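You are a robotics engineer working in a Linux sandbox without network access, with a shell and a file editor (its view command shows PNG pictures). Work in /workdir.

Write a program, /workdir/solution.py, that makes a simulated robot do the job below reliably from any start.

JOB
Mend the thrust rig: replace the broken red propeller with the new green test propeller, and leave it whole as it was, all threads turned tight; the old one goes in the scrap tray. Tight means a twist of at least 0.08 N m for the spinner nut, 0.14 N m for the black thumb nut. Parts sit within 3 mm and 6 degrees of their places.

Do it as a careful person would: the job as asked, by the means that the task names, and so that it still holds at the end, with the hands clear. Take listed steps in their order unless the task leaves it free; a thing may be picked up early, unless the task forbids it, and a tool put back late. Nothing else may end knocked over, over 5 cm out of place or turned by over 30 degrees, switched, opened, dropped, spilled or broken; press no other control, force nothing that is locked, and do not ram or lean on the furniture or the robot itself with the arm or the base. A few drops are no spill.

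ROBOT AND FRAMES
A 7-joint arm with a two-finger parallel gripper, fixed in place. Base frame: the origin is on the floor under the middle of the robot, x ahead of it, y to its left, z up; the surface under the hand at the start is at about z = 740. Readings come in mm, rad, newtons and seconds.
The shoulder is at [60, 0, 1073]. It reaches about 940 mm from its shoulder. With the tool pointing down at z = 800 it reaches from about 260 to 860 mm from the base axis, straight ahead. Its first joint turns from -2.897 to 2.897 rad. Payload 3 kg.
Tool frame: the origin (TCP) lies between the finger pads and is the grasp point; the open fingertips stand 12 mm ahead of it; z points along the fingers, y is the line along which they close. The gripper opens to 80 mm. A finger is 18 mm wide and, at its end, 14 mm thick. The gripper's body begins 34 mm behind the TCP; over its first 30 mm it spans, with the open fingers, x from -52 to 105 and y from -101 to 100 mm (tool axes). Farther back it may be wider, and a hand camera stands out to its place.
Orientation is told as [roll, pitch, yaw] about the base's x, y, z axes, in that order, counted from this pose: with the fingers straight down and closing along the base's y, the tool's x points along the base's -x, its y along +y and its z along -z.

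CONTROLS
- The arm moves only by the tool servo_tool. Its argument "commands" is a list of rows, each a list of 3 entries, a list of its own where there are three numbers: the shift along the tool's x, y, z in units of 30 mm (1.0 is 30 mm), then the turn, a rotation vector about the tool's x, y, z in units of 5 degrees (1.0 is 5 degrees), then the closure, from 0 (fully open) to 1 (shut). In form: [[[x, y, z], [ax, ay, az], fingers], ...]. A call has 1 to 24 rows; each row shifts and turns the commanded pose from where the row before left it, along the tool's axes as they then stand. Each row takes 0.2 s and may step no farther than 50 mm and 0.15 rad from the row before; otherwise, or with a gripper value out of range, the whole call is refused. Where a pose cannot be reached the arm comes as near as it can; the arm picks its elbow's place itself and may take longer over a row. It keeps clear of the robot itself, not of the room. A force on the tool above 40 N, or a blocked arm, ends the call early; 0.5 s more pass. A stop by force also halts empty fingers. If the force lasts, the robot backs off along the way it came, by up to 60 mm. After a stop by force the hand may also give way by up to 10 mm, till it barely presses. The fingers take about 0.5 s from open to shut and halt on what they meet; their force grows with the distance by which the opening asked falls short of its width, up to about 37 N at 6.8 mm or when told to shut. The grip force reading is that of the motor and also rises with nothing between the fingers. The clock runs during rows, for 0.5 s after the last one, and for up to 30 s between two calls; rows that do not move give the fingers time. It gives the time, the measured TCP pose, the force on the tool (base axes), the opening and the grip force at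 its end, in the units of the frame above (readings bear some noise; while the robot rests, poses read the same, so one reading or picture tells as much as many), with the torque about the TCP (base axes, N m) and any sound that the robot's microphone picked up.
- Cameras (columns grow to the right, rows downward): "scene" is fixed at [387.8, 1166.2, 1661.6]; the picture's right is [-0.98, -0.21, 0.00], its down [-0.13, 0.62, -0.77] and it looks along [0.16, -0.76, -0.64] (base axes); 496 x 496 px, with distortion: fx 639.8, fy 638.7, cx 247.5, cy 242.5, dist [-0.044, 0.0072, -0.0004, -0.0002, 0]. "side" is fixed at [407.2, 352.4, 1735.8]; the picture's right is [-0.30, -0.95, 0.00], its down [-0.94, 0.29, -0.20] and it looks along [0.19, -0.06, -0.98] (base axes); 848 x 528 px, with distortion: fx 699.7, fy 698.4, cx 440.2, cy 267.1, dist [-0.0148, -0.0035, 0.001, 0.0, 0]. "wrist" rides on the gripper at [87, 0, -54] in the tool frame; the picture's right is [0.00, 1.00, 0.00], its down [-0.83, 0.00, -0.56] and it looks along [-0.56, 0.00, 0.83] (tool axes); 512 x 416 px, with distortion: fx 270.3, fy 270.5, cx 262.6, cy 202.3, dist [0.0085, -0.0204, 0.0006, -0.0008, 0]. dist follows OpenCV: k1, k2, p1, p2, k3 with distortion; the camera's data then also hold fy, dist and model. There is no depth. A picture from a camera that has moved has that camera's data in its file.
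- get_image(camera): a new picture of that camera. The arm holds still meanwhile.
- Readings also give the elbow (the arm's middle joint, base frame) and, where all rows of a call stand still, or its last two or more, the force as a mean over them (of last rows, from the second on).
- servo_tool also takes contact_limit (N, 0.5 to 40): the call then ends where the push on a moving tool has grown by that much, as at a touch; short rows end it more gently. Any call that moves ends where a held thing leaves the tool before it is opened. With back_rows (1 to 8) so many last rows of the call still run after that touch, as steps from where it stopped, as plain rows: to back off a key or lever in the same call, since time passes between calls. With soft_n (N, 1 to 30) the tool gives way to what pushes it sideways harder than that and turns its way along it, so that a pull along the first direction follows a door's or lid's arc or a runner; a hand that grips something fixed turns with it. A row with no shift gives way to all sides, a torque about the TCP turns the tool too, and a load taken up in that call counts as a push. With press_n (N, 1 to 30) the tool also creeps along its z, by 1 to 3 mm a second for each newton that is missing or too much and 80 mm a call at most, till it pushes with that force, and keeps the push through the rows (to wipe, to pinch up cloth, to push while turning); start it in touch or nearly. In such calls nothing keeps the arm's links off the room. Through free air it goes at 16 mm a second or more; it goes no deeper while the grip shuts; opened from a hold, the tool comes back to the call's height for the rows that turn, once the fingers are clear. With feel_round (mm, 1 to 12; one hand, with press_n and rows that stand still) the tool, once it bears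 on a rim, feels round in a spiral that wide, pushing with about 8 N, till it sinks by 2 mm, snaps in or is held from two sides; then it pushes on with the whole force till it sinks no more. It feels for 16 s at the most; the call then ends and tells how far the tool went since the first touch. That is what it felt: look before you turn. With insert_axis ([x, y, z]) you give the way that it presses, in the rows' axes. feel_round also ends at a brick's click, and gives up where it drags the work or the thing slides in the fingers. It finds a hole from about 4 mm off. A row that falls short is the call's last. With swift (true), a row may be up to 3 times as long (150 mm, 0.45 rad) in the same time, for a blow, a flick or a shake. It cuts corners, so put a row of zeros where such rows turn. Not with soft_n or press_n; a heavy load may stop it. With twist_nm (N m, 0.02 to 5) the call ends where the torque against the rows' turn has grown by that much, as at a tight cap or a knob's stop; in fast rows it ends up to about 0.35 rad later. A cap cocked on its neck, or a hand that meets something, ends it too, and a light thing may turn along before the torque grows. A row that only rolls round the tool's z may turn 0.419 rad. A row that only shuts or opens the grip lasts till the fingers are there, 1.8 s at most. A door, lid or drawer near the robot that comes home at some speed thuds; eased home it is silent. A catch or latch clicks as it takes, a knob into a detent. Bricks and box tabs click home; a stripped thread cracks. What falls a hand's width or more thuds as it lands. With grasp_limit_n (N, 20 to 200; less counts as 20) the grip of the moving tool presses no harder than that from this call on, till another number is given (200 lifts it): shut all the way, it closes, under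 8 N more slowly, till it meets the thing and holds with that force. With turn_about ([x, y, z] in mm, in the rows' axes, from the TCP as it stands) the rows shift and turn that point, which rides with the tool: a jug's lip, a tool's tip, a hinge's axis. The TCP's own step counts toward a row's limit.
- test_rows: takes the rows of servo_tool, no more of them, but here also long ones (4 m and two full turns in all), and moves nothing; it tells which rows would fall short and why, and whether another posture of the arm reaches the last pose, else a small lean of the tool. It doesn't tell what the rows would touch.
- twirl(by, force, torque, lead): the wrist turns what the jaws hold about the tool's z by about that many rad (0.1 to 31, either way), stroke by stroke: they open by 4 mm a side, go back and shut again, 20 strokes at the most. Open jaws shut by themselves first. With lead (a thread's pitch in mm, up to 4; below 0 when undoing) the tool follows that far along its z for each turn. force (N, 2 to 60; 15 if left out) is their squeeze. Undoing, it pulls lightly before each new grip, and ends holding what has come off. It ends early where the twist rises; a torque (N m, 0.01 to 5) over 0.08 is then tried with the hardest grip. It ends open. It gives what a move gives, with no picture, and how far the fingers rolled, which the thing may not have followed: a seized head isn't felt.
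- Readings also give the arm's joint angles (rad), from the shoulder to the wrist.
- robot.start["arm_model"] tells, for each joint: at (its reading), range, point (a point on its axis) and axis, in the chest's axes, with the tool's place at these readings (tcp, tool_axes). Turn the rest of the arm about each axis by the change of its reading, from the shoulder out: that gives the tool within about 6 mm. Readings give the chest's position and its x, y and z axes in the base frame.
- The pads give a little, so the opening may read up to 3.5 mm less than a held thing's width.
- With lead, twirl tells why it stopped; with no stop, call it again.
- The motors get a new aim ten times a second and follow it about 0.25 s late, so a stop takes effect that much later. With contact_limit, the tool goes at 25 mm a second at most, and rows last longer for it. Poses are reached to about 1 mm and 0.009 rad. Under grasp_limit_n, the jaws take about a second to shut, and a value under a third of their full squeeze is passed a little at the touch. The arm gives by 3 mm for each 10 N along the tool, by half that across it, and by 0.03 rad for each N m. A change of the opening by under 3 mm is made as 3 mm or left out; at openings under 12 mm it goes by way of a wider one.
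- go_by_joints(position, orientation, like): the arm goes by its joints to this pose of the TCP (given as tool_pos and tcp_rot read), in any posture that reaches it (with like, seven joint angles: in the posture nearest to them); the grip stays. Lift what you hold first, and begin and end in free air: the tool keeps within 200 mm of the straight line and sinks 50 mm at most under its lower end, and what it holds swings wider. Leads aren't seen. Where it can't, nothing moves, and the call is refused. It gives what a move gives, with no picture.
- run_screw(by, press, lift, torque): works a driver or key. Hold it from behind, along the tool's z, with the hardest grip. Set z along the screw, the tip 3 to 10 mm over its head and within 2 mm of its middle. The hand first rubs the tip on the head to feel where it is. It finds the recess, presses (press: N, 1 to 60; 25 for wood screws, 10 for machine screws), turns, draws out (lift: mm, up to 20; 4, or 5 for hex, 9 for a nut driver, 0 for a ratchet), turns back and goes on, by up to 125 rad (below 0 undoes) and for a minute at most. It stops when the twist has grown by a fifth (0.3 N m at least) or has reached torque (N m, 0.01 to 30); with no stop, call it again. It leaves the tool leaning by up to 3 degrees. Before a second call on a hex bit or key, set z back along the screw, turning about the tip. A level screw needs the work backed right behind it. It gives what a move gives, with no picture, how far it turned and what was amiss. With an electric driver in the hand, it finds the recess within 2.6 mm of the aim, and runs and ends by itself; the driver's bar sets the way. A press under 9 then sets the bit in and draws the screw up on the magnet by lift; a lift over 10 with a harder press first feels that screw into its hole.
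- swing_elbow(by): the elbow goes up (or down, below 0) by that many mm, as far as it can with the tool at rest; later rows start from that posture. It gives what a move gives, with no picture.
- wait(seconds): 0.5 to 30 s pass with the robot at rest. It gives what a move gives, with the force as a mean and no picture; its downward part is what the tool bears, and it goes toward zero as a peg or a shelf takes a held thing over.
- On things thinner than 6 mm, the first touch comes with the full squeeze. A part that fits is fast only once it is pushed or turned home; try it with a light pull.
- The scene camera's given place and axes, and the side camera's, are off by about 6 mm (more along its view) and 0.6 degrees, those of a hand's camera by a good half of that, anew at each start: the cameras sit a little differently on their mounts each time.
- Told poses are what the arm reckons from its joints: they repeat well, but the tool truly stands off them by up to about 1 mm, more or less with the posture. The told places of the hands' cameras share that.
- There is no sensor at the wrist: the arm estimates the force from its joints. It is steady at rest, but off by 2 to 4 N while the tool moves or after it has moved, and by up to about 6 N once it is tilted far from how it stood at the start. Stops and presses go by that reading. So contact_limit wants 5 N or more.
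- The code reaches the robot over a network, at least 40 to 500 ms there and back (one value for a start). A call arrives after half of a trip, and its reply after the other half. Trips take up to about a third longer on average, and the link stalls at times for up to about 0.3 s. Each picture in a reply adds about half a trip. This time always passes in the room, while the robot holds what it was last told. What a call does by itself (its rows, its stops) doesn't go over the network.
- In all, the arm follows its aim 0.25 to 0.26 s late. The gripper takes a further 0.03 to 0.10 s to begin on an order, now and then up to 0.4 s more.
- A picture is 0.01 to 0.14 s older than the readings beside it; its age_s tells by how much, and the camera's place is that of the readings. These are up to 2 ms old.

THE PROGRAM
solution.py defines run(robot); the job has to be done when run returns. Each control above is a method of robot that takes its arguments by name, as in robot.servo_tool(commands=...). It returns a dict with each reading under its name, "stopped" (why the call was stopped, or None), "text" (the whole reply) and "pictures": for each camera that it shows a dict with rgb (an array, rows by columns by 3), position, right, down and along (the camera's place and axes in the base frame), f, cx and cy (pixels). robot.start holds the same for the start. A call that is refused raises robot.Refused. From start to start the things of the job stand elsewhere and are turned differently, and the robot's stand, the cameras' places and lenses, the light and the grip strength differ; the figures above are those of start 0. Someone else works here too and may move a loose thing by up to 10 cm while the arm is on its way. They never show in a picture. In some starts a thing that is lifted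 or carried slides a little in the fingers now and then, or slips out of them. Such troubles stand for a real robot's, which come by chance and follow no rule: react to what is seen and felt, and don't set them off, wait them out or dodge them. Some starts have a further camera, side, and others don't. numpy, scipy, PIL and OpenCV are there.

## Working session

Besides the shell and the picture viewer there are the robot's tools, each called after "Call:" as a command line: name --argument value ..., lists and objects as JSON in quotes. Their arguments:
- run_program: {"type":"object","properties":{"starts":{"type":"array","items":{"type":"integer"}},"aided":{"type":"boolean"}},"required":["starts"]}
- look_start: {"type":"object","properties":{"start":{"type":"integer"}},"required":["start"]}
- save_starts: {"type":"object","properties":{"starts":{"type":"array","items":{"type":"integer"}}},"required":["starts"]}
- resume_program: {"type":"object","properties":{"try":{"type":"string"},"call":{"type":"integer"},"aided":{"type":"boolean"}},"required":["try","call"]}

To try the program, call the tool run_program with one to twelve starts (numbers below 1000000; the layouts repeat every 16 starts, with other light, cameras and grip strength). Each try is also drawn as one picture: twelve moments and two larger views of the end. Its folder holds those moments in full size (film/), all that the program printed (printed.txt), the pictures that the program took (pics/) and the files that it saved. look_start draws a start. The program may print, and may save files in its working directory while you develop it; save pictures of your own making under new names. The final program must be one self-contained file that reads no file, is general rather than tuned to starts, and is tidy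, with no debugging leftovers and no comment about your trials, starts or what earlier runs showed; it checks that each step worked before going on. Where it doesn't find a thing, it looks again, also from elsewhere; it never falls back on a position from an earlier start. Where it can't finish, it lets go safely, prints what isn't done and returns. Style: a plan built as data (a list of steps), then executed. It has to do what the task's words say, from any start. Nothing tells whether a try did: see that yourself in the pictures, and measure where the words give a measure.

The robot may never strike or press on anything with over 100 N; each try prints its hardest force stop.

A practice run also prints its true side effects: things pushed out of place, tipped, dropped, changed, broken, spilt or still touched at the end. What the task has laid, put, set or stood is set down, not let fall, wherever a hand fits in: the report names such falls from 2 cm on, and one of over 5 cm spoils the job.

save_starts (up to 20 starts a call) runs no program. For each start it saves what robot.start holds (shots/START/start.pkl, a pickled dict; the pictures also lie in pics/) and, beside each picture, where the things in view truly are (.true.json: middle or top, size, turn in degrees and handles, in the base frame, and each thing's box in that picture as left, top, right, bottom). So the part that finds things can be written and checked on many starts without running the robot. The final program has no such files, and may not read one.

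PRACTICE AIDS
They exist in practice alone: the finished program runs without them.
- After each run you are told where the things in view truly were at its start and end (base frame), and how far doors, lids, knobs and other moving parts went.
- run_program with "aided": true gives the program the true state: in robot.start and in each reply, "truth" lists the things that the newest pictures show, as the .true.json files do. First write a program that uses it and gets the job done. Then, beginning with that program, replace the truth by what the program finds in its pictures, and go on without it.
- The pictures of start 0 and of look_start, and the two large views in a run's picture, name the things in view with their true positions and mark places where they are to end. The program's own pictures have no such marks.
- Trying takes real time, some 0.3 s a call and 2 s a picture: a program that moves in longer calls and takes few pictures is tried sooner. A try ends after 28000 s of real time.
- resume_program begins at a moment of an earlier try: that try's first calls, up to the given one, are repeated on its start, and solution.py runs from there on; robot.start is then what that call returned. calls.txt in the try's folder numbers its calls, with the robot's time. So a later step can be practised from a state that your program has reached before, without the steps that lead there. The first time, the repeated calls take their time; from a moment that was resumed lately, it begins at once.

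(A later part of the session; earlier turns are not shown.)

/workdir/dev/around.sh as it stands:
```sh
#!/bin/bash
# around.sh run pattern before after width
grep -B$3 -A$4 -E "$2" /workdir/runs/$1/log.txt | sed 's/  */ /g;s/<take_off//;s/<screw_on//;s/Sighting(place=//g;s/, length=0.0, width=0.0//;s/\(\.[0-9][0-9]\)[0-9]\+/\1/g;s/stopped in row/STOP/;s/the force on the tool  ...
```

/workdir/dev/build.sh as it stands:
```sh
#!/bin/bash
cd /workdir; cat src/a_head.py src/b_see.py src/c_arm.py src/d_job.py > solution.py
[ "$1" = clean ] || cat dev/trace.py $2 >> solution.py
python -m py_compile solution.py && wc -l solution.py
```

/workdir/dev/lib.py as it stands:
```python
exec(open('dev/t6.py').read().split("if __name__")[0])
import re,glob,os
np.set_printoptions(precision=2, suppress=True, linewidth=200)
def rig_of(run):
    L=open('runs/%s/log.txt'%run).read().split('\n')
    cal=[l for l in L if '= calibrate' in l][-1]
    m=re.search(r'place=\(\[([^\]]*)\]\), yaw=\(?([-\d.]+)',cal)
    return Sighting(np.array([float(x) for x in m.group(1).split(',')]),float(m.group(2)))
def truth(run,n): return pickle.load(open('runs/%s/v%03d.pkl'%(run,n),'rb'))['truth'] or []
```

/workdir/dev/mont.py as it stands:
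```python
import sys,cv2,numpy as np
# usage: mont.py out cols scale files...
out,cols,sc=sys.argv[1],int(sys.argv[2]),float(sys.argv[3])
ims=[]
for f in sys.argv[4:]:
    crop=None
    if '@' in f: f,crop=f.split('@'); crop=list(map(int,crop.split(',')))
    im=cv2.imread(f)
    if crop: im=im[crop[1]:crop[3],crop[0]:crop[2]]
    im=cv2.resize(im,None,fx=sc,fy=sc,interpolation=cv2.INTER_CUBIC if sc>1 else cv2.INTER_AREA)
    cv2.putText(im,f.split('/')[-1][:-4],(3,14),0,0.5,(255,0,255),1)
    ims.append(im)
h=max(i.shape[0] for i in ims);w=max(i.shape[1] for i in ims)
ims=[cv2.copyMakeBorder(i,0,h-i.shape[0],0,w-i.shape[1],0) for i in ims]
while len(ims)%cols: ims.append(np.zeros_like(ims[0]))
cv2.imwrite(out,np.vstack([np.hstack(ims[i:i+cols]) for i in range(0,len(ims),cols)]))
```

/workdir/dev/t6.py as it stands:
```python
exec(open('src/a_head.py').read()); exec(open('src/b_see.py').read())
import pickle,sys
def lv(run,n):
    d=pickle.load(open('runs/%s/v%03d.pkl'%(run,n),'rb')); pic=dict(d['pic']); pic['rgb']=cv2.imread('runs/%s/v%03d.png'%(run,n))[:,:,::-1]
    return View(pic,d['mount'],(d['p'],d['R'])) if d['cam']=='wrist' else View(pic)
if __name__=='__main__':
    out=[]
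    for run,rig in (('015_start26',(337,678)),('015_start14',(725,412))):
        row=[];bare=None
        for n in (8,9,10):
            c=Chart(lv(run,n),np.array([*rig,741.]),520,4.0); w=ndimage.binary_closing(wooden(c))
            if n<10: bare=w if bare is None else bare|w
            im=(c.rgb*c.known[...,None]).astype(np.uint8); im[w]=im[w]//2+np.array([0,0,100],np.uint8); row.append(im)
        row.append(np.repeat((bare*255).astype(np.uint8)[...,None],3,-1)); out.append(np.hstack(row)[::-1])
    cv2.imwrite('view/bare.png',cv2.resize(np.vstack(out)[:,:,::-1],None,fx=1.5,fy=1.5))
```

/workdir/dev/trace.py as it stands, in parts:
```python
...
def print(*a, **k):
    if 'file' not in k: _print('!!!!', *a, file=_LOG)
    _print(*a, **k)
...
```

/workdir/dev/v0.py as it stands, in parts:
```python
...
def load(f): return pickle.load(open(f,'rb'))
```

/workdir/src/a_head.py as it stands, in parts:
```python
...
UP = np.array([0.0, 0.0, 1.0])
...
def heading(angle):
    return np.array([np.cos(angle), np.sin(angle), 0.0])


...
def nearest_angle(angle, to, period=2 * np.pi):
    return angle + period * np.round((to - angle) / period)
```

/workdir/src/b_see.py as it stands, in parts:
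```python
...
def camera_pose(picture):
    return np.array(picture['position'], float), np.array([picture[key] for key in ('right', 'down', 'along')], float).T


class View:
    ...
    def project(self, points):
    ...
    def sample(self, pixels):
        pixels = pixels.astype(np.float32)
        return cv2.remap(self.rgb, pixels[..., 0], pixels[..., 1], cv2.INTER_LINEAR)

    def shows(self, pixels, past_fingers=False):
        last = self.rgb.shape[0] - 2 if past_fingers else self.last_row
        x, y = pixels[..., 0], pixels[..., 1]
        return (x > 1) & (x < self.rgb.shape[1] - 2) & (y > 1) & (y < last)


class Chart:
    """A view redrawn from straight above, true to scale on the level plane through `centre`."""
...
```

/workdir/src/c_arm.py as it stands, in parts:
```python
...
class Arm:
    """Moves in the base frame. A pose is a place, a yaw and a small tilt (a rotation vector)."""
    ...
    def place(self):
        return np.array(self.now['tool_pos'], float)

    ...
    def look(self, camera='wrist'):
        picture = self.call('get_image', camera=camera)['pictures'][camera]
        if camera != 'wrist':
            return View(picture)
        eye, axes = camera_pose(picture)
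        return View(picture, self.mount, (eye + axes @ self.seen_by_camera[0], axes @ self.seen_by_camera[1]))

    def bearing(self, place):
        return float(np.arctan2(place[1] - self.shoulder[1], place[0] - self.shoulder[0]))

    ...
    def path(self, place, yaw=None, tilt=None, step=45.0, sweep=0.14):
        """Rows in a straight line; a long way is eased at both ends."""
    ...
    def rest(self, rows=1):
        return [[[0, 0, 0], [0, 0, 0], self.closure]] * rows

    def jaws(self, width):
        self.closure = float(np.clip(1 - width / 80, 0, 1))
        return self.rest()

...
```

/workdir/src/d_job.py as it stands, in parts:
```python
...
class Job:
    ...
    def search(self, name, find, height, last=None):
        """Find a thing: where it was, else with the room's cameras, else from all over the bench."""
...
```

View /workdir/view/a.png

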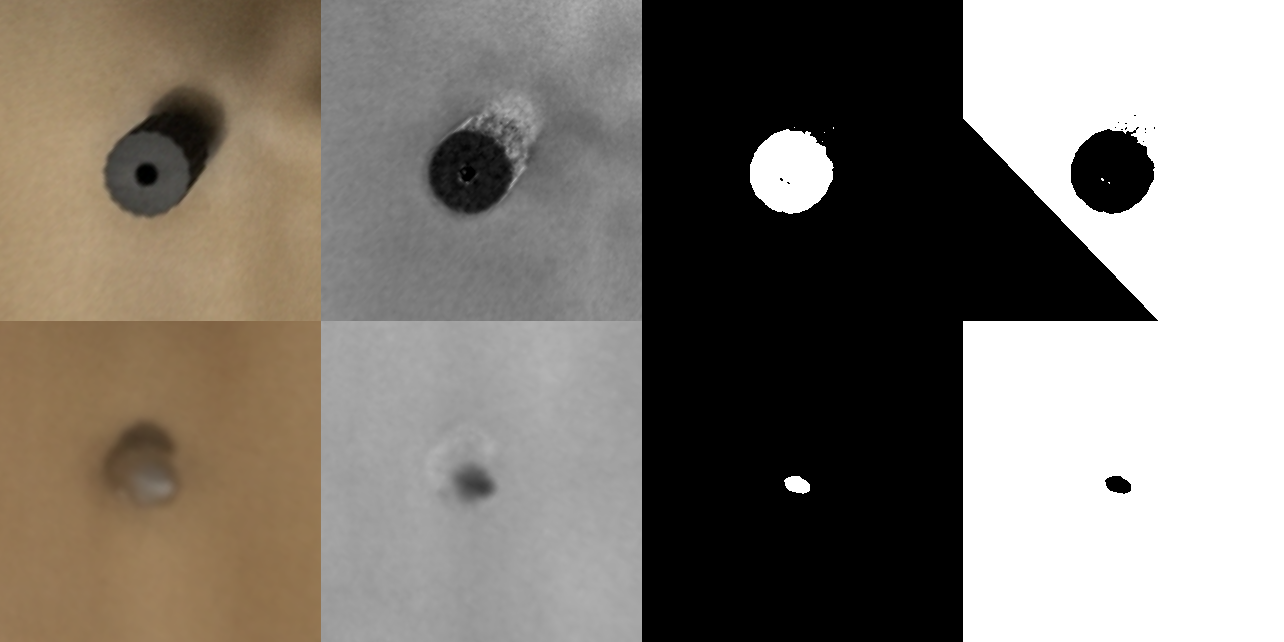

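```bash
cd /workdir && dev/around.sh 017_start22 'held thing left' 12 22 240 | head -60; echo ======; dev/around.sh 017_start8 'passed its limit' 7 8 220 | head -30;  echo ======; dev/around.sh 017_start10 'passed its limit' 9 8 220 | head -30
```

```text
 = find_propeller ([727.32, 412.6 , 812.8 ]), yaw=-2.52, score=(0.10), length=(90.65), width=(18.71))
 = blades_on_shaft 0.61
 237 528.2 grip_top<pick_propeller<hold [724.3 411.5 844.4] y0.62 [0. 0.] F [-1. -1.2 0.2] Tz 0.01 op 29.4 g 0.2 
 238 530.2 creep<grip_top<pick_propeller conta=12 [724.1 411.1 820.1] y0.62 [0.1 0.1] F [-1.3 -0.3 0.1] Tz 0.07 op 29.4 g 0.0 
 239 531.9 settle<grip_top<pick_propeller [725.6 412.2 821.9] y0.62 [-0.2 -0.3] F [-1.5 -0.7 0.4] Tz 0.04 op 29.4 g 0.0 
 240 533.6 settle<grip_top<pick_propeller [726.7 412.1 821.6] y0.62 [0.1 0.1] F [-1.2 -0.6 0.6] Tz 0.02 op 29.4 g 0.0 
 241 535.2 settle<grip_top<pick_propeller [725.6 411.6 820.8] y0.62 [0.1 0.1] F [-1. -0.4 -0.1] Tz -0.03 op 29.4 g 0.0 
 242 536.9 settle<grip_top<pick_propeller [726.4 412. 822.2] y0.62 [0.1 0.1] F [-1.1 -0.2 -0.3] Tz -0.01 op 29.4 g 0.1 
 243 538.3 grip<shut_on<grip_top grasp=200 [726.6 411.9 822.4] y0.62 [-0.3 0. ] F [-1.5 -0.2 0.5] Tz -0.07 op 13.7 g 48.1 
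 244 538.3 v039 look<pick_propeller<hold wrist [('broken re', [735, 418, 811], -145, 0)]
 245 541.6 lift<pick_propeller<hold conta=18 [726.7 411.7 841.9] y0.62 [-0.4 0.1] F [-0.7 -0.2 -0.2] Tz -0.11 op 13.7 g 48.2 
 246 541.6 v040 look<pick_propeller<hold wrist [('broken re', [734, 418, 830], -145, 0)]
 247 544.6 carry<lower_onto<scrap [735.9 354.5 881.1] y1.13 [-0.1 0. ] F [-2. 0.1 0.1] Tz 0.04 op 0.0 g 33.2 STOP 8: the held thing left the tool
!!!! put the red propeller in the scrap tray: STOP 8: the held thing left the tool
 248 544.6 v041 look wrist [('broken re', [765, 387, 752], 178, 0)]
 249 546.5 recover [735.5 354.6 880.7] y1.13 [-0.1 0. ] F [-1.9 -0.5 -0.4] Tz 0.06 op 30.0 g 0.0 
 250 548.6 recover conta=20 [735.6 354.1 906.8] y1.13 [-0.1 0. ] F [-2.2 -0.2 -0.7] Tz -0.07 op 30.0 g 0.1 
 251 552.0 travel<look_at<search [765.4 86.5 932.4] y0.13 [ 0.2 -0.1] F [-1.2 0.4 -0.4] Tz 0.06 op 30.0 g 0.0 
 252 552.0 v042 look<look_at<search wrist [('scrap tra', [790, 90, 755], -90, 0)]
 = find_tray ([792.04, 89.93, 763.8 ]), yaw=1.60, score=0.90)
 253 556.0 travel<look_at<search [712.3 342.3 930.7] y0.48 [-0.1 0.3] F [-0.3 -1.1 0.1] Tz 0.04 op 30.0 g 0.2 
 254 556.0 v043 look<look_at<search wrist [('broken re', [765, 387, 752], 178, 0)]
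 = find_propeller None
 255 556.0 v044 look<hints<search side [('broken re', [765, 387, 752], 178, 0)]
 = find_propeller None
 256 556.0 v045 look<hints<search scene [('broken re', [765, 387, 752], 178, 0)]
 = find_propeller ([761.11, 387.46, 764.8 ]), yaw=3.12, score=(0.26), length=(100.96), width=(16.93))
 257 559.1 travel<look_at<search [737.6 374.1 931.7] y0.50 [-0.1 0.2] F [-1. 0.1 -0.2] Tz 0.08 op 30.0 g 0.1 
 258 559.1 v046 look<look_at<search wrist [('broken re', [765, 387, 752], 178, 0)]
 = find_propeller None
 259 563.2 travel<lookouts<hints [ 468. 252. 1051.4] y0.55 [ 0.1 -0.1] F [-0.9 -0.1 0. ] Tz 0.01 op 30.0 g 0.0 
 260 563.2 v047 look<lookouts<hints wrist 
 = find_propeller None
 261 566.9 travel<lookouts<hints [ 541.1 1.7 1052. ] y0.01 [ 0.1 -0.3] F [-1.4 0.5 -0.4] Tz 0.05 op 30.0 g 0.1 
 262 566.9 v048 look<lookouts<hints wrist 
 = find_propeller None
======
 204 409.4 turn_nut<unscrew<hold [433.6 592.3 834.6] y4.46 [0. 0.1] F [ 1.2 2.2 -3.8] Tz -0.14 op 14.5 g 41.7 
 = turn_nut False
 205 411.0 comes_free<unscrew<hold [433.6 592.3 834.6] y4.47 [-0.1 0. ] F [ 2.3 4.2 -9. ] Tz -0.10 op 14.5 g 40.3 
 206 411.9 comes_free<unscrew<hold [433.6 592.3 834.6] y4.47 [ 0. -0.] F [ 1.2 1.9 -3.3] Tz -0.09 op 14.5 g 41.1 
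 = comes_free False
 207 416.0 regrip<unscrew<hold [433.3 591.4 835.1] y-0.84 [0. 0.3] F [-0.4 -0.2 -0.3] Tz -0.08 op 24.6 g 0.1 
 208 417.2 grip<shut_on<regrip grasp=200 [433.4 591.8 835.2] y-0.83 [0.1 0.3] F [0.9 1.1 0.3] Tz 0.12 op 14.7 g 41.0 
 209 420.9 turn_nut<unscrew<hold [433.3 592. 837. ] y4.47 [ 0.1 -0.1] F [ 1. -0.2 -0.7] Tz 0.01 op 14.7 g 41.1 STOP 13: the force on the tool passed its limit at 40 N (the readings are from after the stop); the 
!!!! take off the spinner nut: STOP 13: the force on the tool passed its limit at 40 N (the readings are from after the stop)
 210 420.9 v033 look wrist [('spinner n', [433, 592, 833], -138, 0), ('broken re', [435, 603, 811], -100, 0)]
 211 422.4 recover [433.4 591.9 837. ] y4.47 [ 0.1 -0.2] F [-0. -0.3 -0.7] Tz 0.03 op 29.6 g 0.1 
 212 425.8 recover conta=20 [433.4 591.8 905.9] y4.47 [ 0.1 -0.2] F [-1.2 -1.1 -0.6] Tz -0.04 op 29.6 g 0.0 
 213 430.9 travel<look_at<check_spot [370.6 305.4 959. ] y0.78 [ 0.2 -0.2] F [-1. 0.1 0.1] Tz -0.07 op 29.6 g 0.1 
 214 430.9 v034 look<look_at<check_spot wrist 
 215 432.5 regrip<unscrew<hold [370.7 305.5 959. ] y0.78 [ 0.2 -0.2] F [-0.9 0. 0.2] Tz -0.07 op 26.7 g 0.0 
 216 436.4 travel<regrip<unscrew [433.2 591.8 905.2] y-0.84 [-0.1 0.1] F [-1.8 -0.8 -0.3] Tz 0.00 op 26.7 g 0.0 
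 217 440.3 creep<travel<regrip conta=12 [432.8 591.7 835. ] y-0.84 [-0.1 0.1] F [-0.9 -0.2 -0.4] Tz -0.18 op 26.7 g 0.0 
======
 527 1078.0 regrip<tighten [233.5 720.7 858.7] y4.78 [-0.2 0.2] F [1.5 2.1 0.9] Tz -0.10 op 29.7 g 0.1 
 528 1079.6 settle<regrip<tighten [233.9 720.5 858.7] y4.77 [-0.2 0.3] F [0. 2.1 0.6] Tz -0.12 op 29.7 g 0.0 
 529 1081.2 grip<shut_on<regrip grasp=20 [233.7 720.4 858.7] y4.77 [0.3 0. ] F [-0.2 2.2 0.8] Tz -0.15 op 20.5 g 18.1 
 530 1084.6 turn_nut<tighten [234. 720.4 858. ] y-0.53 [0.2 0.1] F [-1.2 1.8 2.6] Tz 0.06 op 20.5 g 18.1 
 = turn_nut False
 531 1088.3 regrip<tighten [234.2 720. 857.6] y4.78 [0.2 0.2] F [ 1.6 1.7 -0.7] Tz -0.06 op 29.4 g 0.1 
 532 1089.9 grip<shut_on<regrip grasp=20 [233.8 720. 857.7] y4.78 [0.2 0.2] F [ 1.4 1.6 -0.5] Tz -0.06 op 19.8 g 18.4 
 533 1093.2 turn_nut<tighten [235.5 719.4 857. ] y-0.53 [0.1 0.1] F [ 1.6 -1.3 1.9] Tz -0.16 op 20.1 g 19.2 
 = turn_nut False
 534 1094.9 regrip<pull_up<tighten [235. 719.8 856.5] y0.45 [-0.3 0.1] F [-0.5 1.5 1.3] Tz -0.10 op 29.0 g 0.1 STOP 5: the force on the tool passed its limit at 40 N (the readings are from after the stop); the c
!!!! screw the far thumb nut on tight: STOP 5: the force on the tool passed its limit at 40 N (the readings are from after the stop)
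 535 1094.9 v085 look wrist [('green tes', [292, 662, 811], -100, 0), ('spinner n', [292, 663, 826], -140, 0), ('black thu', [234, 721, 850], -75, 0)]
 536 1096.7 recover [234.8 719.8 856.5] y0.45 [-0.3 0.1] F [-0.7 1.4 1.1] Tz -0.10 op 37.0 g 0.0 
 537 1099.5 recover conta=20 [234.6 719.5 905.5] y0.45 [-0.3 0.1] F [1.4 3.6 1.1] Tz -0.05 op 37.0 g 0.0 
 538 1100.6 regrip<tighten [234.6 719.6 905.5] y0.45 [-0.3 0.1] F [1.4 3.6 1.1] Tz -0.05 op 32.0 g 0.0 
 539 1106.2 travel<regrip<tighten [234.7 719.8 905.6] y2.63 [ 0.1 -0.2] F [1.5 2.3 0.2] Tz -0.18 op 32.0 g 0.0 
 540 1111.8 travel<regrip<tighten [234.6 719.5 905.2] y4.79 [ 0.3 -0.2] F [0.3 3. 0.2] Tz -0.20 op 32.0 g 0.1 
 541 1112.7 travel<regrip<tighten [234.4 719.6 905.4] y4.79 [ 0.3 -0.2] F [0.3 3. 0.2] Tz -0.20 op 32.0 g 0.0 
 542 1115.7 creep<travel<regrip conta=12 [234.4 719.8 857.1] y4.79 [ 0.3 -0.2] F [1. 0.6 0. ] Tz -0.06 op 32.0 g 0.1 
```

```bash
cd /workdir && python dev/mont.py view/a.png 3 1.3 runs/017_start22/v040.png runs/017_start22/v041.png runs/017_start22/v043.png runs/017_start22/v046.png runs/017_start22/v044.png@150,60,662,476 runs/017_start22/v045.png@0,0,496,416
```

```text
(no output)
```

View /workdir/view/a.png

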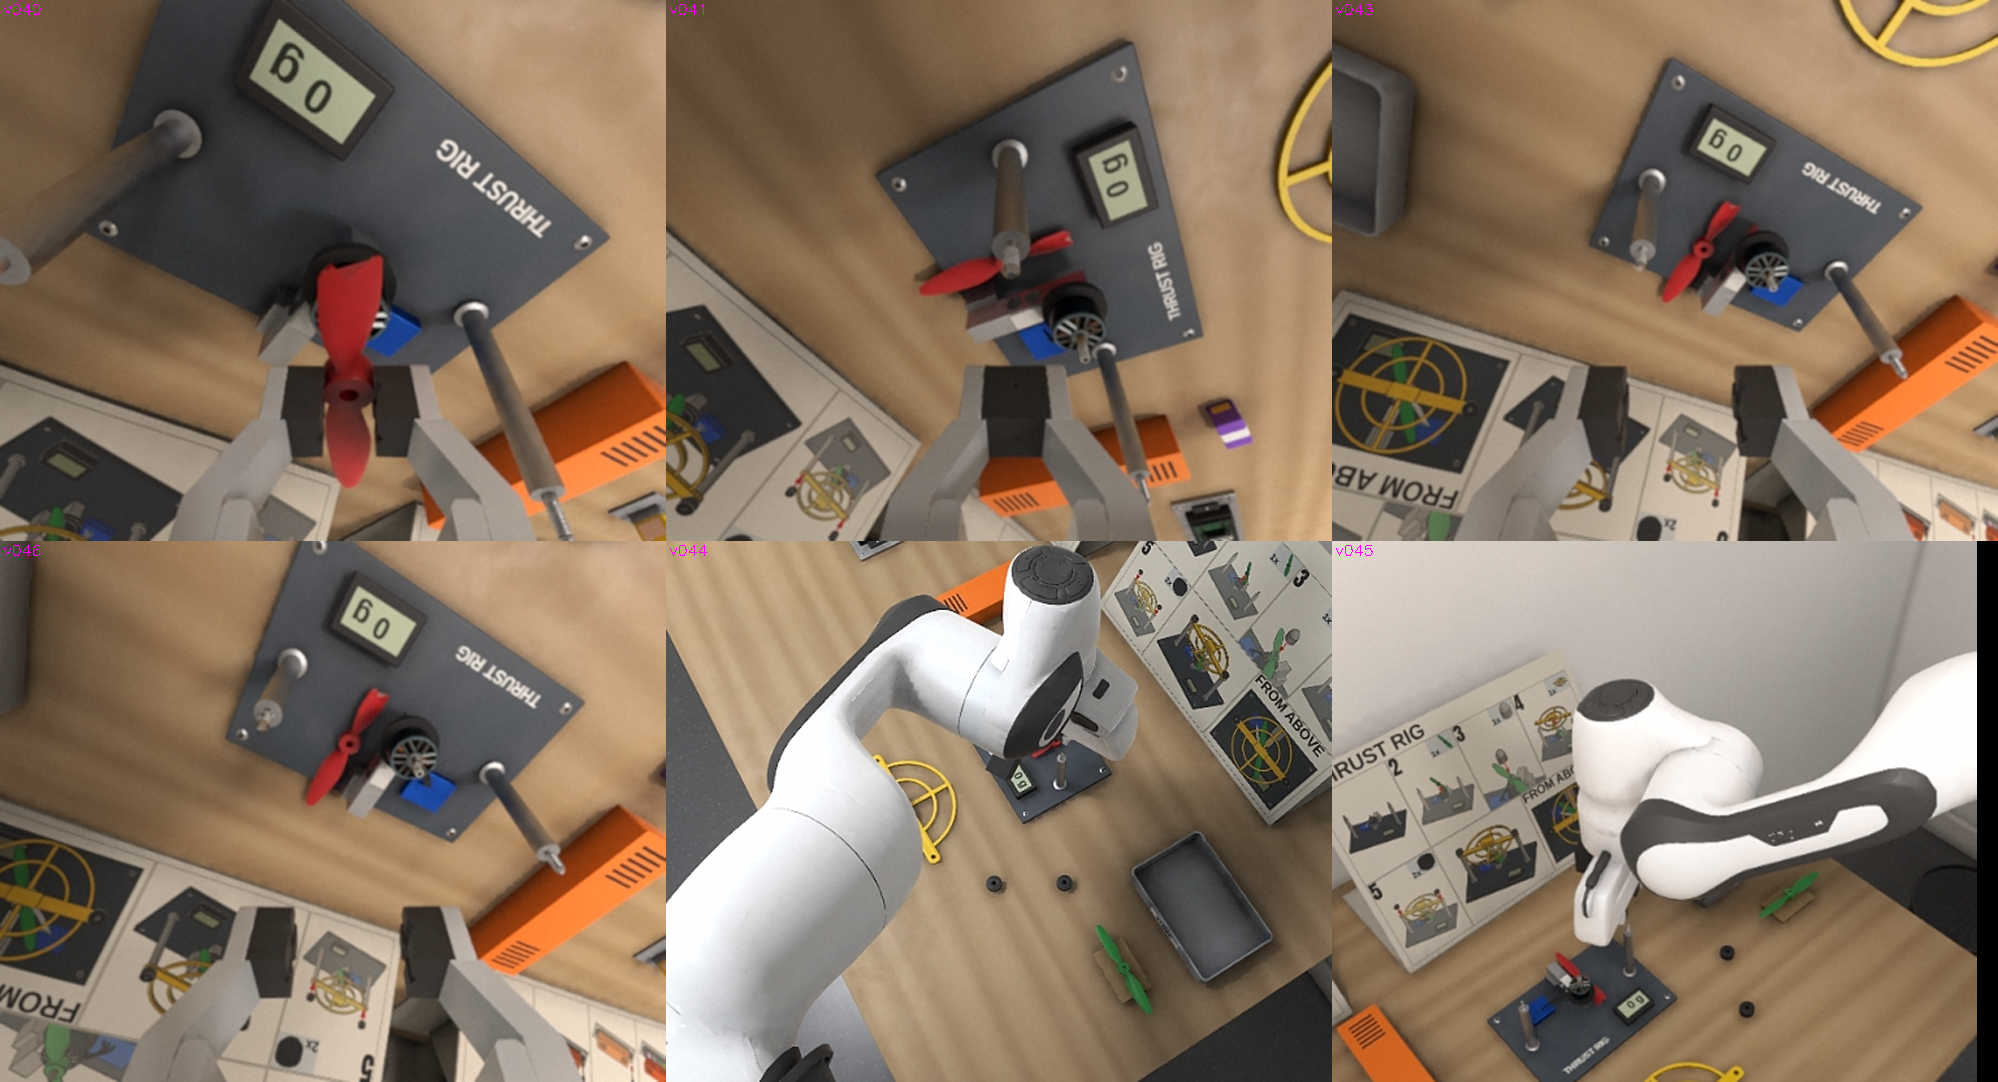

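```bash
cd /workdir && cat > dev/drops.py <<'E'
import sys
exec(open('dev/lib.py').read())
for d in sys.argv[1:]:
    run=d.split('/')[-1]
    if not os.path.exists(d+'/log.txt'): continue
    L=open(d+'/log.txt').read().split('\n')
    try: rig=rig_of(run)
    except Exception: continue
    f=nearest_angle(rig.yaw+np.pi/2,np.arctan2(rig.place[1],rig.place[0]-60),np.pi)
    loc=lambda p:np.array([(np.array(p)-rig.place)@heading(f),(np.array(p)-rig.place)@heading(f+np.pi/2),p[2]-740]).round()
    for i,l in enumerate(L):
        if l.startswith('!!!!') and ('left the tool' in l or 'slipped' in l):
            j=i-1
            while '=' in L[j][:14]: j-=1
            p=[float(x) for x in re.search(r'\[([^\]]*)\]',L[j]).group(1).split()]
            n=int(re.search(r' v(\d\d\d) ',' '.join(L[i:i+6])).group(1))
            seen={}
            key=[k for k in ('thumb','spinner','red','green','guard') if k in l][0]
            for m in range(n,n+4):
                try:
                    for t in truth(run,m):
                        if key in t['name'] and 'centre' in t: seen[tuple(loc(t['centre']).astype(int).tolist())]=t.get('tilt')
                except Exception: pass
            print(run,l[5:34],L[j].split()[2][:16],'hand',loc(p),'->',seen)
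E
python dev/drops.py runs/01*
```

```text
016_start11 take off the far thumb nut: s travel<set_aside hand [-141.  -67.  165.] -> {(-161, 160, 6): 0, (-130, -56, 6): 0, (-129, -57, 6): 0}
016_start11 screw the near thumb nut on t travel<start_thr hand [-168.  225.  166.] -> {(-405, 330, -45): 89, (-228, -160, 6): 0, (-715, 416, -730): 90}
016_start11 screw the near thumb nut on t travel<start_thr hand [-217. -157.  166.] -> {(-223, -160, 7): 0, (-715, 416, -730): 90, (-223, -160, 6): 0}
016_start15 screw the near thumb nut on t rise<travel<star hand [-159. -162.   77.] -> {(-157, -159, 6): 0, (-161, 160, 6): 0, (-156, -159, 6): 0}
016_start2 take off the far thumb nut: t lift<unscrew<tak hand [ -2.  81. 140.] -> {(-212, 160, 6): 0, (0, 82, 115): 0}
016_start2 put the red propeller in the  travel<look_at<s hand [  29. -251.  187.] -> {(37, -199, 5): 180}
016_start7 take off the far thumb nut: s travel<set_aside hand [-125.  121.  166.] -> {(-167, -156, 6): 0, (-186, 214, 9): 27, (-187, 208, 6): 0}
016_start7 screw the far thumb nut on ti travel<start_thr hand [-81. 107. 165.] -> {(0, -82, 110): 0, (-126, 128, 6): 0}
016_start8 take off the far thumb nut: s travel<set_aside hand [-70. 126. 166.] -> {(-176, -141, 6): 0, (-67, 121, 6): 0}
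017_start2 take off the near thumb nut:  carry<lower_onto hand [-127.   63.   79.] -> {(-113, 47, 6): 0, (0, 82, 110): 0, (-113, 47, 14): 0}
017_start22 put the red propeller in the  carry<lower_onto hand [ 10. -57. 141.] -> {(39, -25, 12): 0}
017_start7 put the guard on its posts: s carry<mount_guar hand [-187.    0.   40.] -> {(47, -233, 8): 0}
```

```bash
cd /workdir && dev/around.sh 017_start7 'held thing left' 6 36 200 | head -50; dev/around.sh 017_start11 'changed by as much as was asked; the commanded pose now lies' 0 0 | head -3;  grep -n '!!!!' runs/017_start11/log.txt
```

```text
 375 697.0 settle<grip_top<pick_guard [475.5 461.2 759.7] y1.58 [-0.1 -0. ] F [0.7 0.2 0. ] Tz 0.06 op 33.9 g 0.1 
 376 698.4 settle<grip_top<pick_guard [475.8 461.5 758.7] y1.57 [0.3 0.3] F [ 1.3 0.1 -0.4] Tz 0.04 op 33.9 g 0.1 
 377 699.6 grip<shut_on<grip_top grasp=200 [475.7 461.4 758.4] y1.57 [ 0.6 -0.1] F [ 1.6 0. -0.2] Tz 0.00 op 17.4 g 46.3 
 378 699.6 v066 look<pick_guard<hold wrist []
 379 701.3 lift<pick_guard<hold conta=18 [475.7 461.6 769.6] y1.57 [ 0.6 -0.1] F [ 1.5 -0.1 -0.7] Tz -0.01 op 18.0 g 0.1 
 380 701.3 v067 look<pick_guard<hold wrist []
 381 702.5 carry<mount_guard [488.1 461.8 780.4] y1.57 [0.6 0. ] F [0.3 0.3 0.4] Tz -0.05 op 0.0 g 35.2 STOP 3: the held thing left the tool
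!!!! put the guard on its posts: STOP 3: the held thing left the tool
 382 702.5 v068 look wrist []
 383 703.8 recover [488.2 461.5 780.1] y1.57 [ 0.6 -0.1] F [ 0.4 -0.1 0.6] Tz -0.02 op 30.0 g 0.1 
 384 709.2 recover conta=20 [487.9 460.4 895.8] y1.57 [ 0.6 -0.1] F [ 0.6 -0.5 -0.5] Tz -0.13 op 30.0 g 0.0 
 385 710.2 recover conta=20 [487.9 460.6 904.6] y1.57 [ 0.6 -0.1] F [1.3 0.1 0.3] Tz -0.09 op 30.0 g 0.0 
 386 713.0 travel<look_at<search [469.8 441.4 931.1] y0.82 [0.1 0.1] F [ 0.1 -0.2 -0.5] Tz 0.06 op 30.0 g 0.0 
 387 713.0 v069 look<look_at<search wrist []
 = find_guard ([476.1, 461.8, 743.5]), yaw=1.57, score=0.50)
 388 716.0 travel<look_at<come_close [476. 445.5 905. ] y1.57 [-0.2 -0. ] F [ 0.2 -0.6 -0.6] Tz 0.17 op 30.0 g 0.0 
 389 718.9 creep<travel<look_at conta=12 [475.9 446. 850.5] y1.57 [-0.2 -0. ] F [-0.4 0.2 0.5] Tz 0.17 op 30.0 g 0.1 
 390 718.9 v070 look<look_at<come_close wrist []
 = find_guard ([476.1, 461.8, 743.5]), yaw=1.57, score=0.49)
 391 718.9 v071 look<pick_guard<hold wrist []
 = locate_guard (([475.8 , 462.03, 740.18]), ([[-0., -1., -0.], [ 1., -0., 0.], [-0., -0., 1.]]), (0.52))
 392 721.2 grip_top<pick_guard<hold [475.4 462.1 783.2] y1.57 [-0.2 -0. ] F [0. 0. 0.4] Tz 0.08 op 33.9 g 0.0 
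 393 723.0 creep<grip_top<pick_guard conta=12 [475.6 461.9 759.7] y1.57 [-0.2 -0. ] F [0. 0.8 0.9] Tz -0.01 op 33.9 g 0.2 
 394 724.4 grip<shut_on<grip_top grasp=200 [475.7 461.9 759.8] y1.57 [-0.2 -0. ] F [-0. 0.9 1.1] Tz 0.01 op 17.4 g 45.8 
 395 724.4 v072 look<pick_guard<hold wrist []
 396 726.1 lift<pick_guard<hold conta=18 [475.6 461.7 769.7] y1.57 [-0.2 -0. ] F [ 1. 0.5 -0.6] Tz -0.01 op 17.4 g 46.0 
 397 726.1 v073 look<pick_guard<hold wrist []
 398 731.7 carry<mount_guard [674.9 462.3 890. ] y1.57 [ 0. -0.3] F [ 1.7 0. -1.5] Tz 0.05 op 17.4 g 45.5 
 399 731.7 v074 look<mount_guard wrist [('green tes', [675, 462, 811], -145, 0), ('spinner n', [675, 462, 826], -159, 0)]
 = locate_guard (([675.39, 462.18, 870.69]), ([[-0. , -1. , -0.01], [ 1. , -0. , -0.01], [ 0. , -0.01, 1. ]]), (0.54))
 400 733.2 creep<close_in<mount_guard conta=12 [676.1 461.5 877. ] y1.57 [-0.4 0.2] F [ 1.5 -1. -0.3] Tz 0.03 op 17.4 g 45.5 
 401 734.6 settle<close_in<mount_guard [675.1 460.9 876.4] y1.56 [-0. -0.2] F [ 1.3 -0.1 0.3] Tz -0.01 op 17.4 g 45.8 
 402 736.0 settle<close_in<mount_guard [676.1 461.2 877. ] y1.56 [-0. -0.2] F [ 0.7 -0.4 -0.5] Tz -0.02 op 17.4 g 46.1 
 403 737.4 settle<close_in<mount_guard [674.8 461.2 876.8] y1.57 [-0.4 0.2] F [-0.4 -0.3 -0.6] Tz 0.04 op 17.4 g 45.8 
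 404 738.8 settle<close_in<mount_guard [675.5 461.5 876.9] y1.56 [-0. -0.2] F [ 0. 0.5 -0.5] Tz -0.01 op 17.4 g 46.0 
 405 738.8 v075 look<mount_guard wrist [('green tes', [675, 462, 811], -145, 0), ('spinner n', [675, 462, 826], -159, 0)]
 406 744.3 touch<mount_guard conta=5 [675.1 461.1 859. ] y1.56 [-0.2 -0.2] F [ 1.1 -0.3 0.9] Tz 0.16 op 17.4 g 45.8 
 407 745.3 touch<mount_guard [675.1 461.1 859. ] y1.56 [-0.2 -0.2] F [-0.3 -1.3 4.9] Tz 0.11 op 17.4 g 45.7 
 408 746.1 touch<mount_guard [675.1 461.1 859. ] y1.56 [-0.2 -0.2] F [ 0.2 -0.9 3.5] Tz 0.13 op 17.4 g 45.7 
 = touch 859.0
 409 746.1 v076 look<mount_guard wrist [('green tes', [675, 462, 811], -145, 0), ('spinner n', [675, 462, 826], -159, 0)]
 410 747.9 let_go<mount_guard [675. 461. 859.] y1.56 [-0.2 -0.2] F [ 0.7 -0.6 -0.4] Tz 0.12 op 31.2 g 0.0 
 411 750.3 creep<let_go<mount_guard conta=12 [675.1 461.1 893.4] y1.56 [-0.2 -0.2] F [ 0.2 0.4 -2.1] Tz -0.02 op 31.2 g 0.1 
 412 750.3 v077 look<mount_guard wrist [('green tes', [675, 462, 811], -145, 0), ('spinner n', [675, 462, 826], -159, 0)]
 18 26.4 touch<feel_top<measure_rig conta=5 [625.2 412.2 873.5] y0.00 [-0.1 0.2] F [-0.5 0.1 -0.4] Tz 0.03 op 0.0 g 30.9 STOP 15: (contact)
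--
 83 160.0 touch<lower_onto<set_aside conta=5 [477.3 568.2 756.6] y0.09 [-0.3 0.1] F [ 0.6 -0.1 -0.7] Tz 0.02 op 19.3 g 39.7 STOP 21: (contact)
386:!!!! screw the spinner nut on tight: the spinner nut is not where it was seen
688:!!!! screw the far thumb nut on tight: stopped in row 4: the force on the tool changed by as much as was asked; the commanded pose now lies on the row's line, as far along as the tool got
796:!!!! The rig is mended.
```

```bash
cd /workdir
cat > dev/nutset.py <<'E'
exec(open('dev/lib.py').read())
S=[]
for d in sorted(glob.glob('runs/01[2-9]_*')+glob.glob('runs/02*')):
    run=d.split('/')[-1]
    if not os.path.exists(d+'/log.txt'): continue
    try: rig=rig_of(run)
    except Exception: continue
    seen=set()
    for l in open(d+'/log.txt'):
        m=re.search(r' v(\d\d\d) (\S*)',l)
        if not m or not re.search('look_at|hints',m.group(2)): continue
        n=int(m.group(1))
        try: D=pickle.load(open(d+'/v%03d.pkl'%n,'rb'))
        except Exception: continue
        tr=[t for t in D['truth'] or [] if 'nut' in t['name'] and 'centre' in t and 740<t['centre'][2]<775]
        if not tr: continue
        key=(D['cam'],tuple(np.round(D['p']/15)),str([t['centre'] for t in tr]))
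        if key in seen: continue
        seen.add(key); v=lv(run,n)
        for t in tr:
            c=np.array(t['centre'],float); px=v.project(c+np.array([[15,15,0],[-15,15,0],[15,-15,0],[-15,-15,0]]))
            if v.shows(px).all(): S.append(dict(run=run,n=n,cam=D['cam'],black='thumb' in t['name'],c=c,tilt=t.get('tilt'),dist=np.linalg.norm(v.eye-c),rig=(rig.place,rig.yaw),all=[(u['name'],u['centre']) for u in tr]))
pickle.dump(S,open('dev/nutset.pkl','wb'))
print(len(S),sum(s['black'] for s in S))
for black in (0,1):
    ims=[]
    T=[s for s in S if s['black']==black and s['cam']=='wrist' and s['dist']<330]
    for s in T[::max(len(T)//72,1)][:72]:
        ims.append(Chart(lv(s['run'],s['n']),s['c'],24,0.4).rgb.astype(np.uint8)[:120,:120])
    while len(ims)%12: ims.append(ims[0]*0)
    cv2.imwrite('view/set%d.png'%black,np.vstack([np.hstack(ims[i:i+12]) for i in range(0,len(ims),12)])[:,:,::-1])
E
python dev/nutset.py; python dev/mont.py view/a.png 1 1 view/set0.png view/set1.png
```

```text
340 282
```

View /workdir/view/a.png

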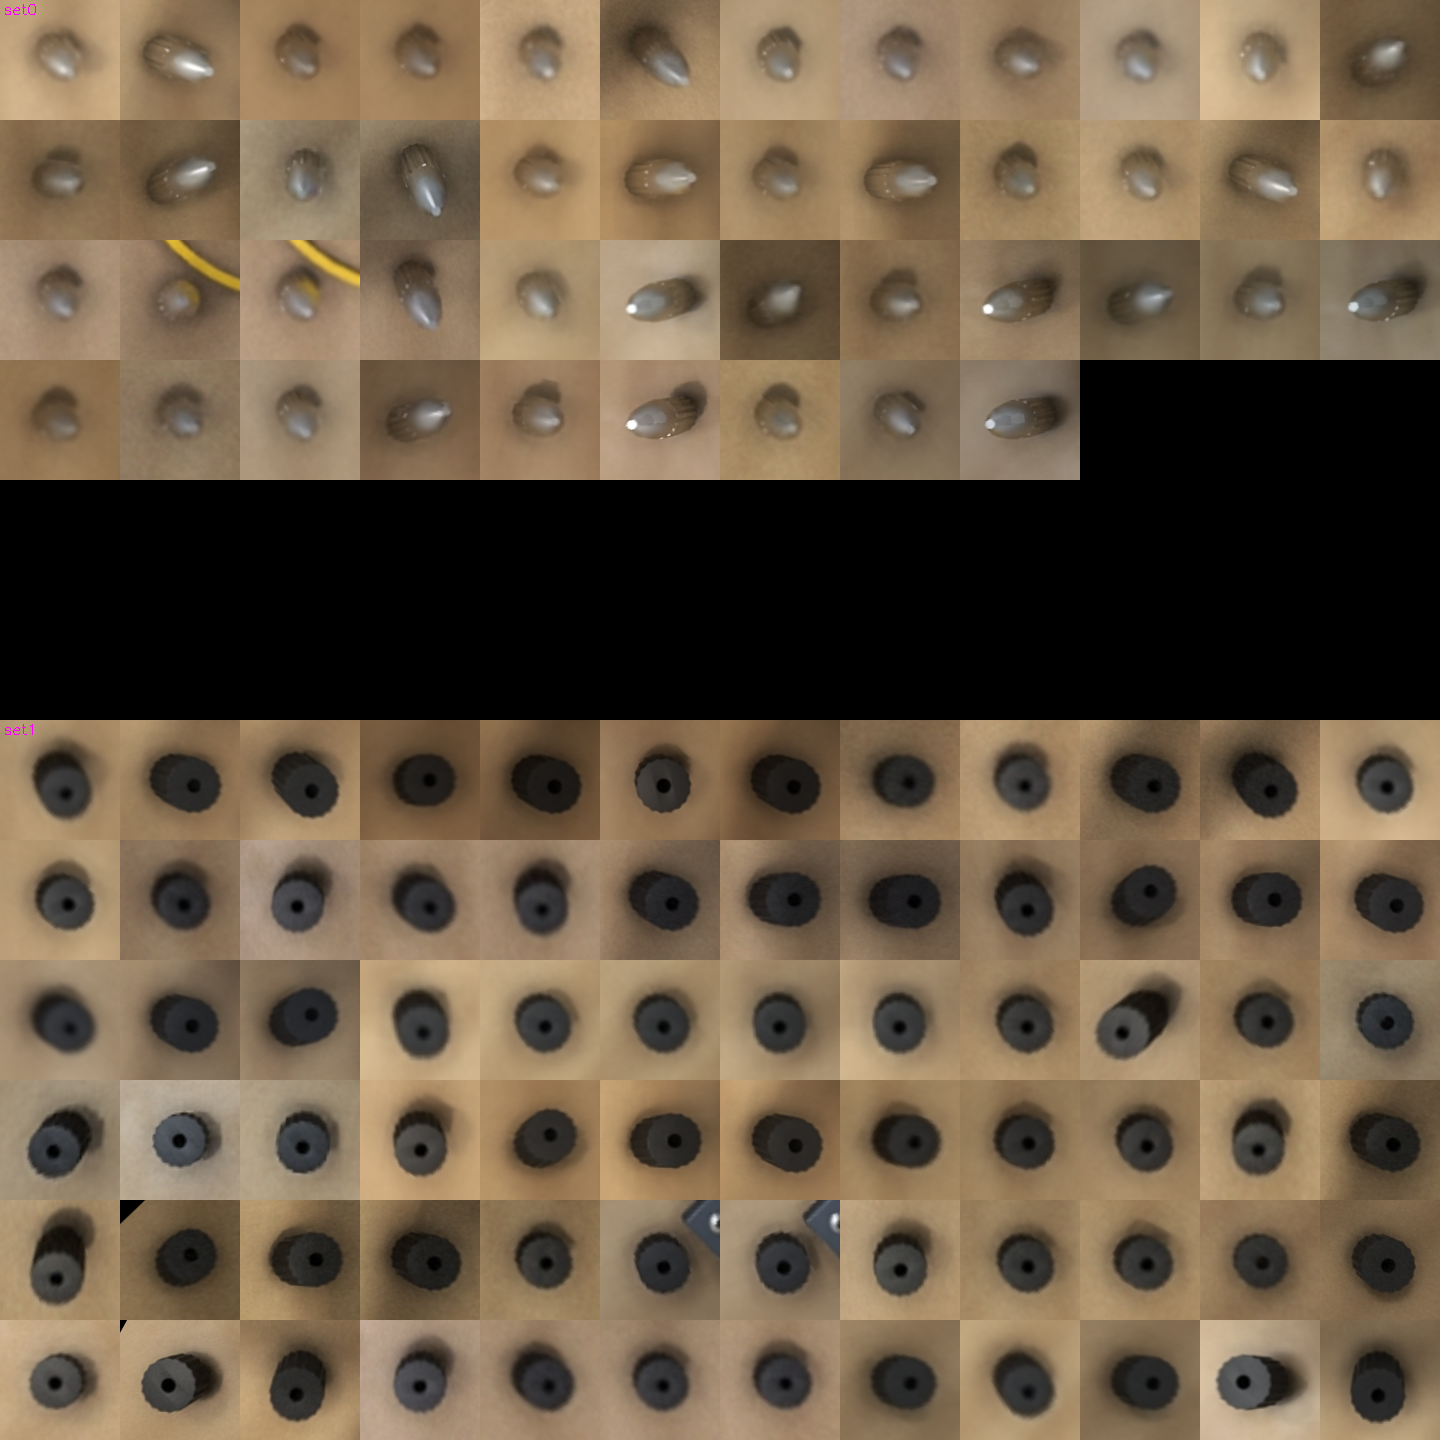

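```bash
cd /workdir && cat > dev/x3.py <<'E'

# experiment: hand shape
def run(robot):
    arm=Arm(robot); sc=robot.start['pictures']['scene']; eye,axes=camera_pose(sc)
    arm.run(arm.jaws(30))
    p=np.array([450,690,1130.]); b=arm.bearing(p)
    arm.run(arm.path(p,b)+arm.rest())
    for tilt in (0,0.6):
      for k in range(7):
        d=(p-eye); d[2]=0; d/=np.linalg.norm(d)
        arm.run(arm.path(p,b-1.6+k*np.pi/4,np.cross(d,UP)*tilt)+arm.rest()); arm.look('scene')
E
dev/build.sh dev dev/x3.py
```

```text
1469 solution.py
```

Call:
run_program --starts '[0]' --aided true

```text
start 0: the program ran to its end; ended at 55 s after 32 calls; force stops 0; side effects: none; picture: runs/018_start0/film.png
truly, at the start (base frame, mm): green test propeller middle [540.0, 96.0, 762.0], turned -78.0 degrees; propeller guard middle [625.0, 412.0, 850.0], turned -90.0 degrees; spinner nut middle [625.0, 412.0, 826.0], turned -90.0 degrees; black thumb nut middle [625.0, 330.0, 850.0], turned -90.0 degrees; black thumb nut middle [625.0, 494.0, 850.0], turned -90.0 degrees; broken red propeller middle [634.0, 418.0, 811.0], turned -145.0 degrees; scrap tray top [686.0, 221.0, 744.0], turned 92.0 degrees; propeller peg middle [540.0, 96.0, 753.0], turned -78.0 degrees
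truly, at the end (base frame, mm): green test propeller middle [540.0, 96.0, 762.0], turned -78.0 degrees; propeller guard middle [625.0, 412.0, 850.0], turned -90.0 degrees; spinner nut middle [625.0, 412.0, 826.0], turned -90.0 degrees; black thumb nut middle [625.0, 330.0, 850.0], turned -90.0 degrees; black thumb nut middle [625.0, 494.0, 850.0], turned -90.0 degrees; broken red propeller middle [634.0, 418.0, 811.0], turned -145.0 degrees; scrap tray top [686.0, 221.0, 744.0], turned 92.0 degrees; timer battery middle [550.0, 640.0, 751.0], turned -82.0 degrees; timer cover middle [698.0, 642.0, 758.0], turned 0.0 degrees
```

```bash
cd /workdir && cat > /tmp/t.py <<'E'
exec(open('dev/lib.py').read())
run='018_start0'; ims=[]
for n in range(1,15):
    D=pickle.load(open('runs/%s/v%03d.pkl'%(run,n),'rb')); v=lv(run,n); p,R=D['p'],D['R']
    e=R.T@(v.eye-p); e/=np.linalg.norm(e)
    print(n,e)
    if max(abs(e[:2]))<0.8 or n<8: continue
    ax=0 if abs(e[1])>abs(e[0]) else 1
    a,z=np.meshgrid(np.arange(-130,130,.4),np.arange(-260,30,.4))
    P=p+a[...,None]*R[:,ax]+z[...,None]*R[:,2]
    im=v.sample(v.project(P)).astype(np.uint8).copy()
    for t in range(-120,130,20): cv2.line(im,(int((t+130)/.4),0),(int((t+130)/.4),725),(255,0,0) if t==0 else (0,150,255),1) if t%40==0 else None
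    for t in range(-240,30,40): cv2.line(im,(0,int((t+260)/.4)),(650,int((t+260)/.4)),(255,0,0) if t==0 else (0,150,255),1)
    cv2.putText(im,'%d %s'%(n,'xy'[ax]),(5,20),0,.7,(255,0,255),2)
    ims.append(im)
cv2.imwrite('view/a.png',np.hstack(ims)[:,:,::-1])
E
python /tmp/t.py
```

```text
1 [ 0.47  0.51 -0.72]
2 [-0.03  0.7  -0.72]
3 [-0.51  0.48 -0.72]
4 [-0.69 -0.02 -0.72]
5 [-0.48 -0.51 -0.72]
6 [ 0.02 -0.7  -0.72]
7 [ 0.51 -0.47 -0.72]
8 [-0.66  0.25 -0.7 ]
9 [-0.65 -0.29 -0.71]
10 [-0.26 -0.66 -0.71]
11 [ 0.29 -0.65 -0.71]
12 [ 0.66 -0.25 -0.71]
13 [ 0.65  0.29 -0.7 ]
14 [ 0.54  0.46 -0.71]Traceback (most recent call last):
  File "/tmp/t.py", line 16, in <module>
    cv2.imwrite('view/a.png',np.hstack(ims)[:,:,::-1])
                             ~~~~~~~~~^^^^^
    return _nx.concatenate(arrs, 1, dtype=dtype, casting=casting)
           ~~~~~~~~~~~~~~~^^^^^^^^^^^^^^^^^^^^^^^^^^^^^^^^^^^^^^^
ValueError: need at least one array to concatenate
```

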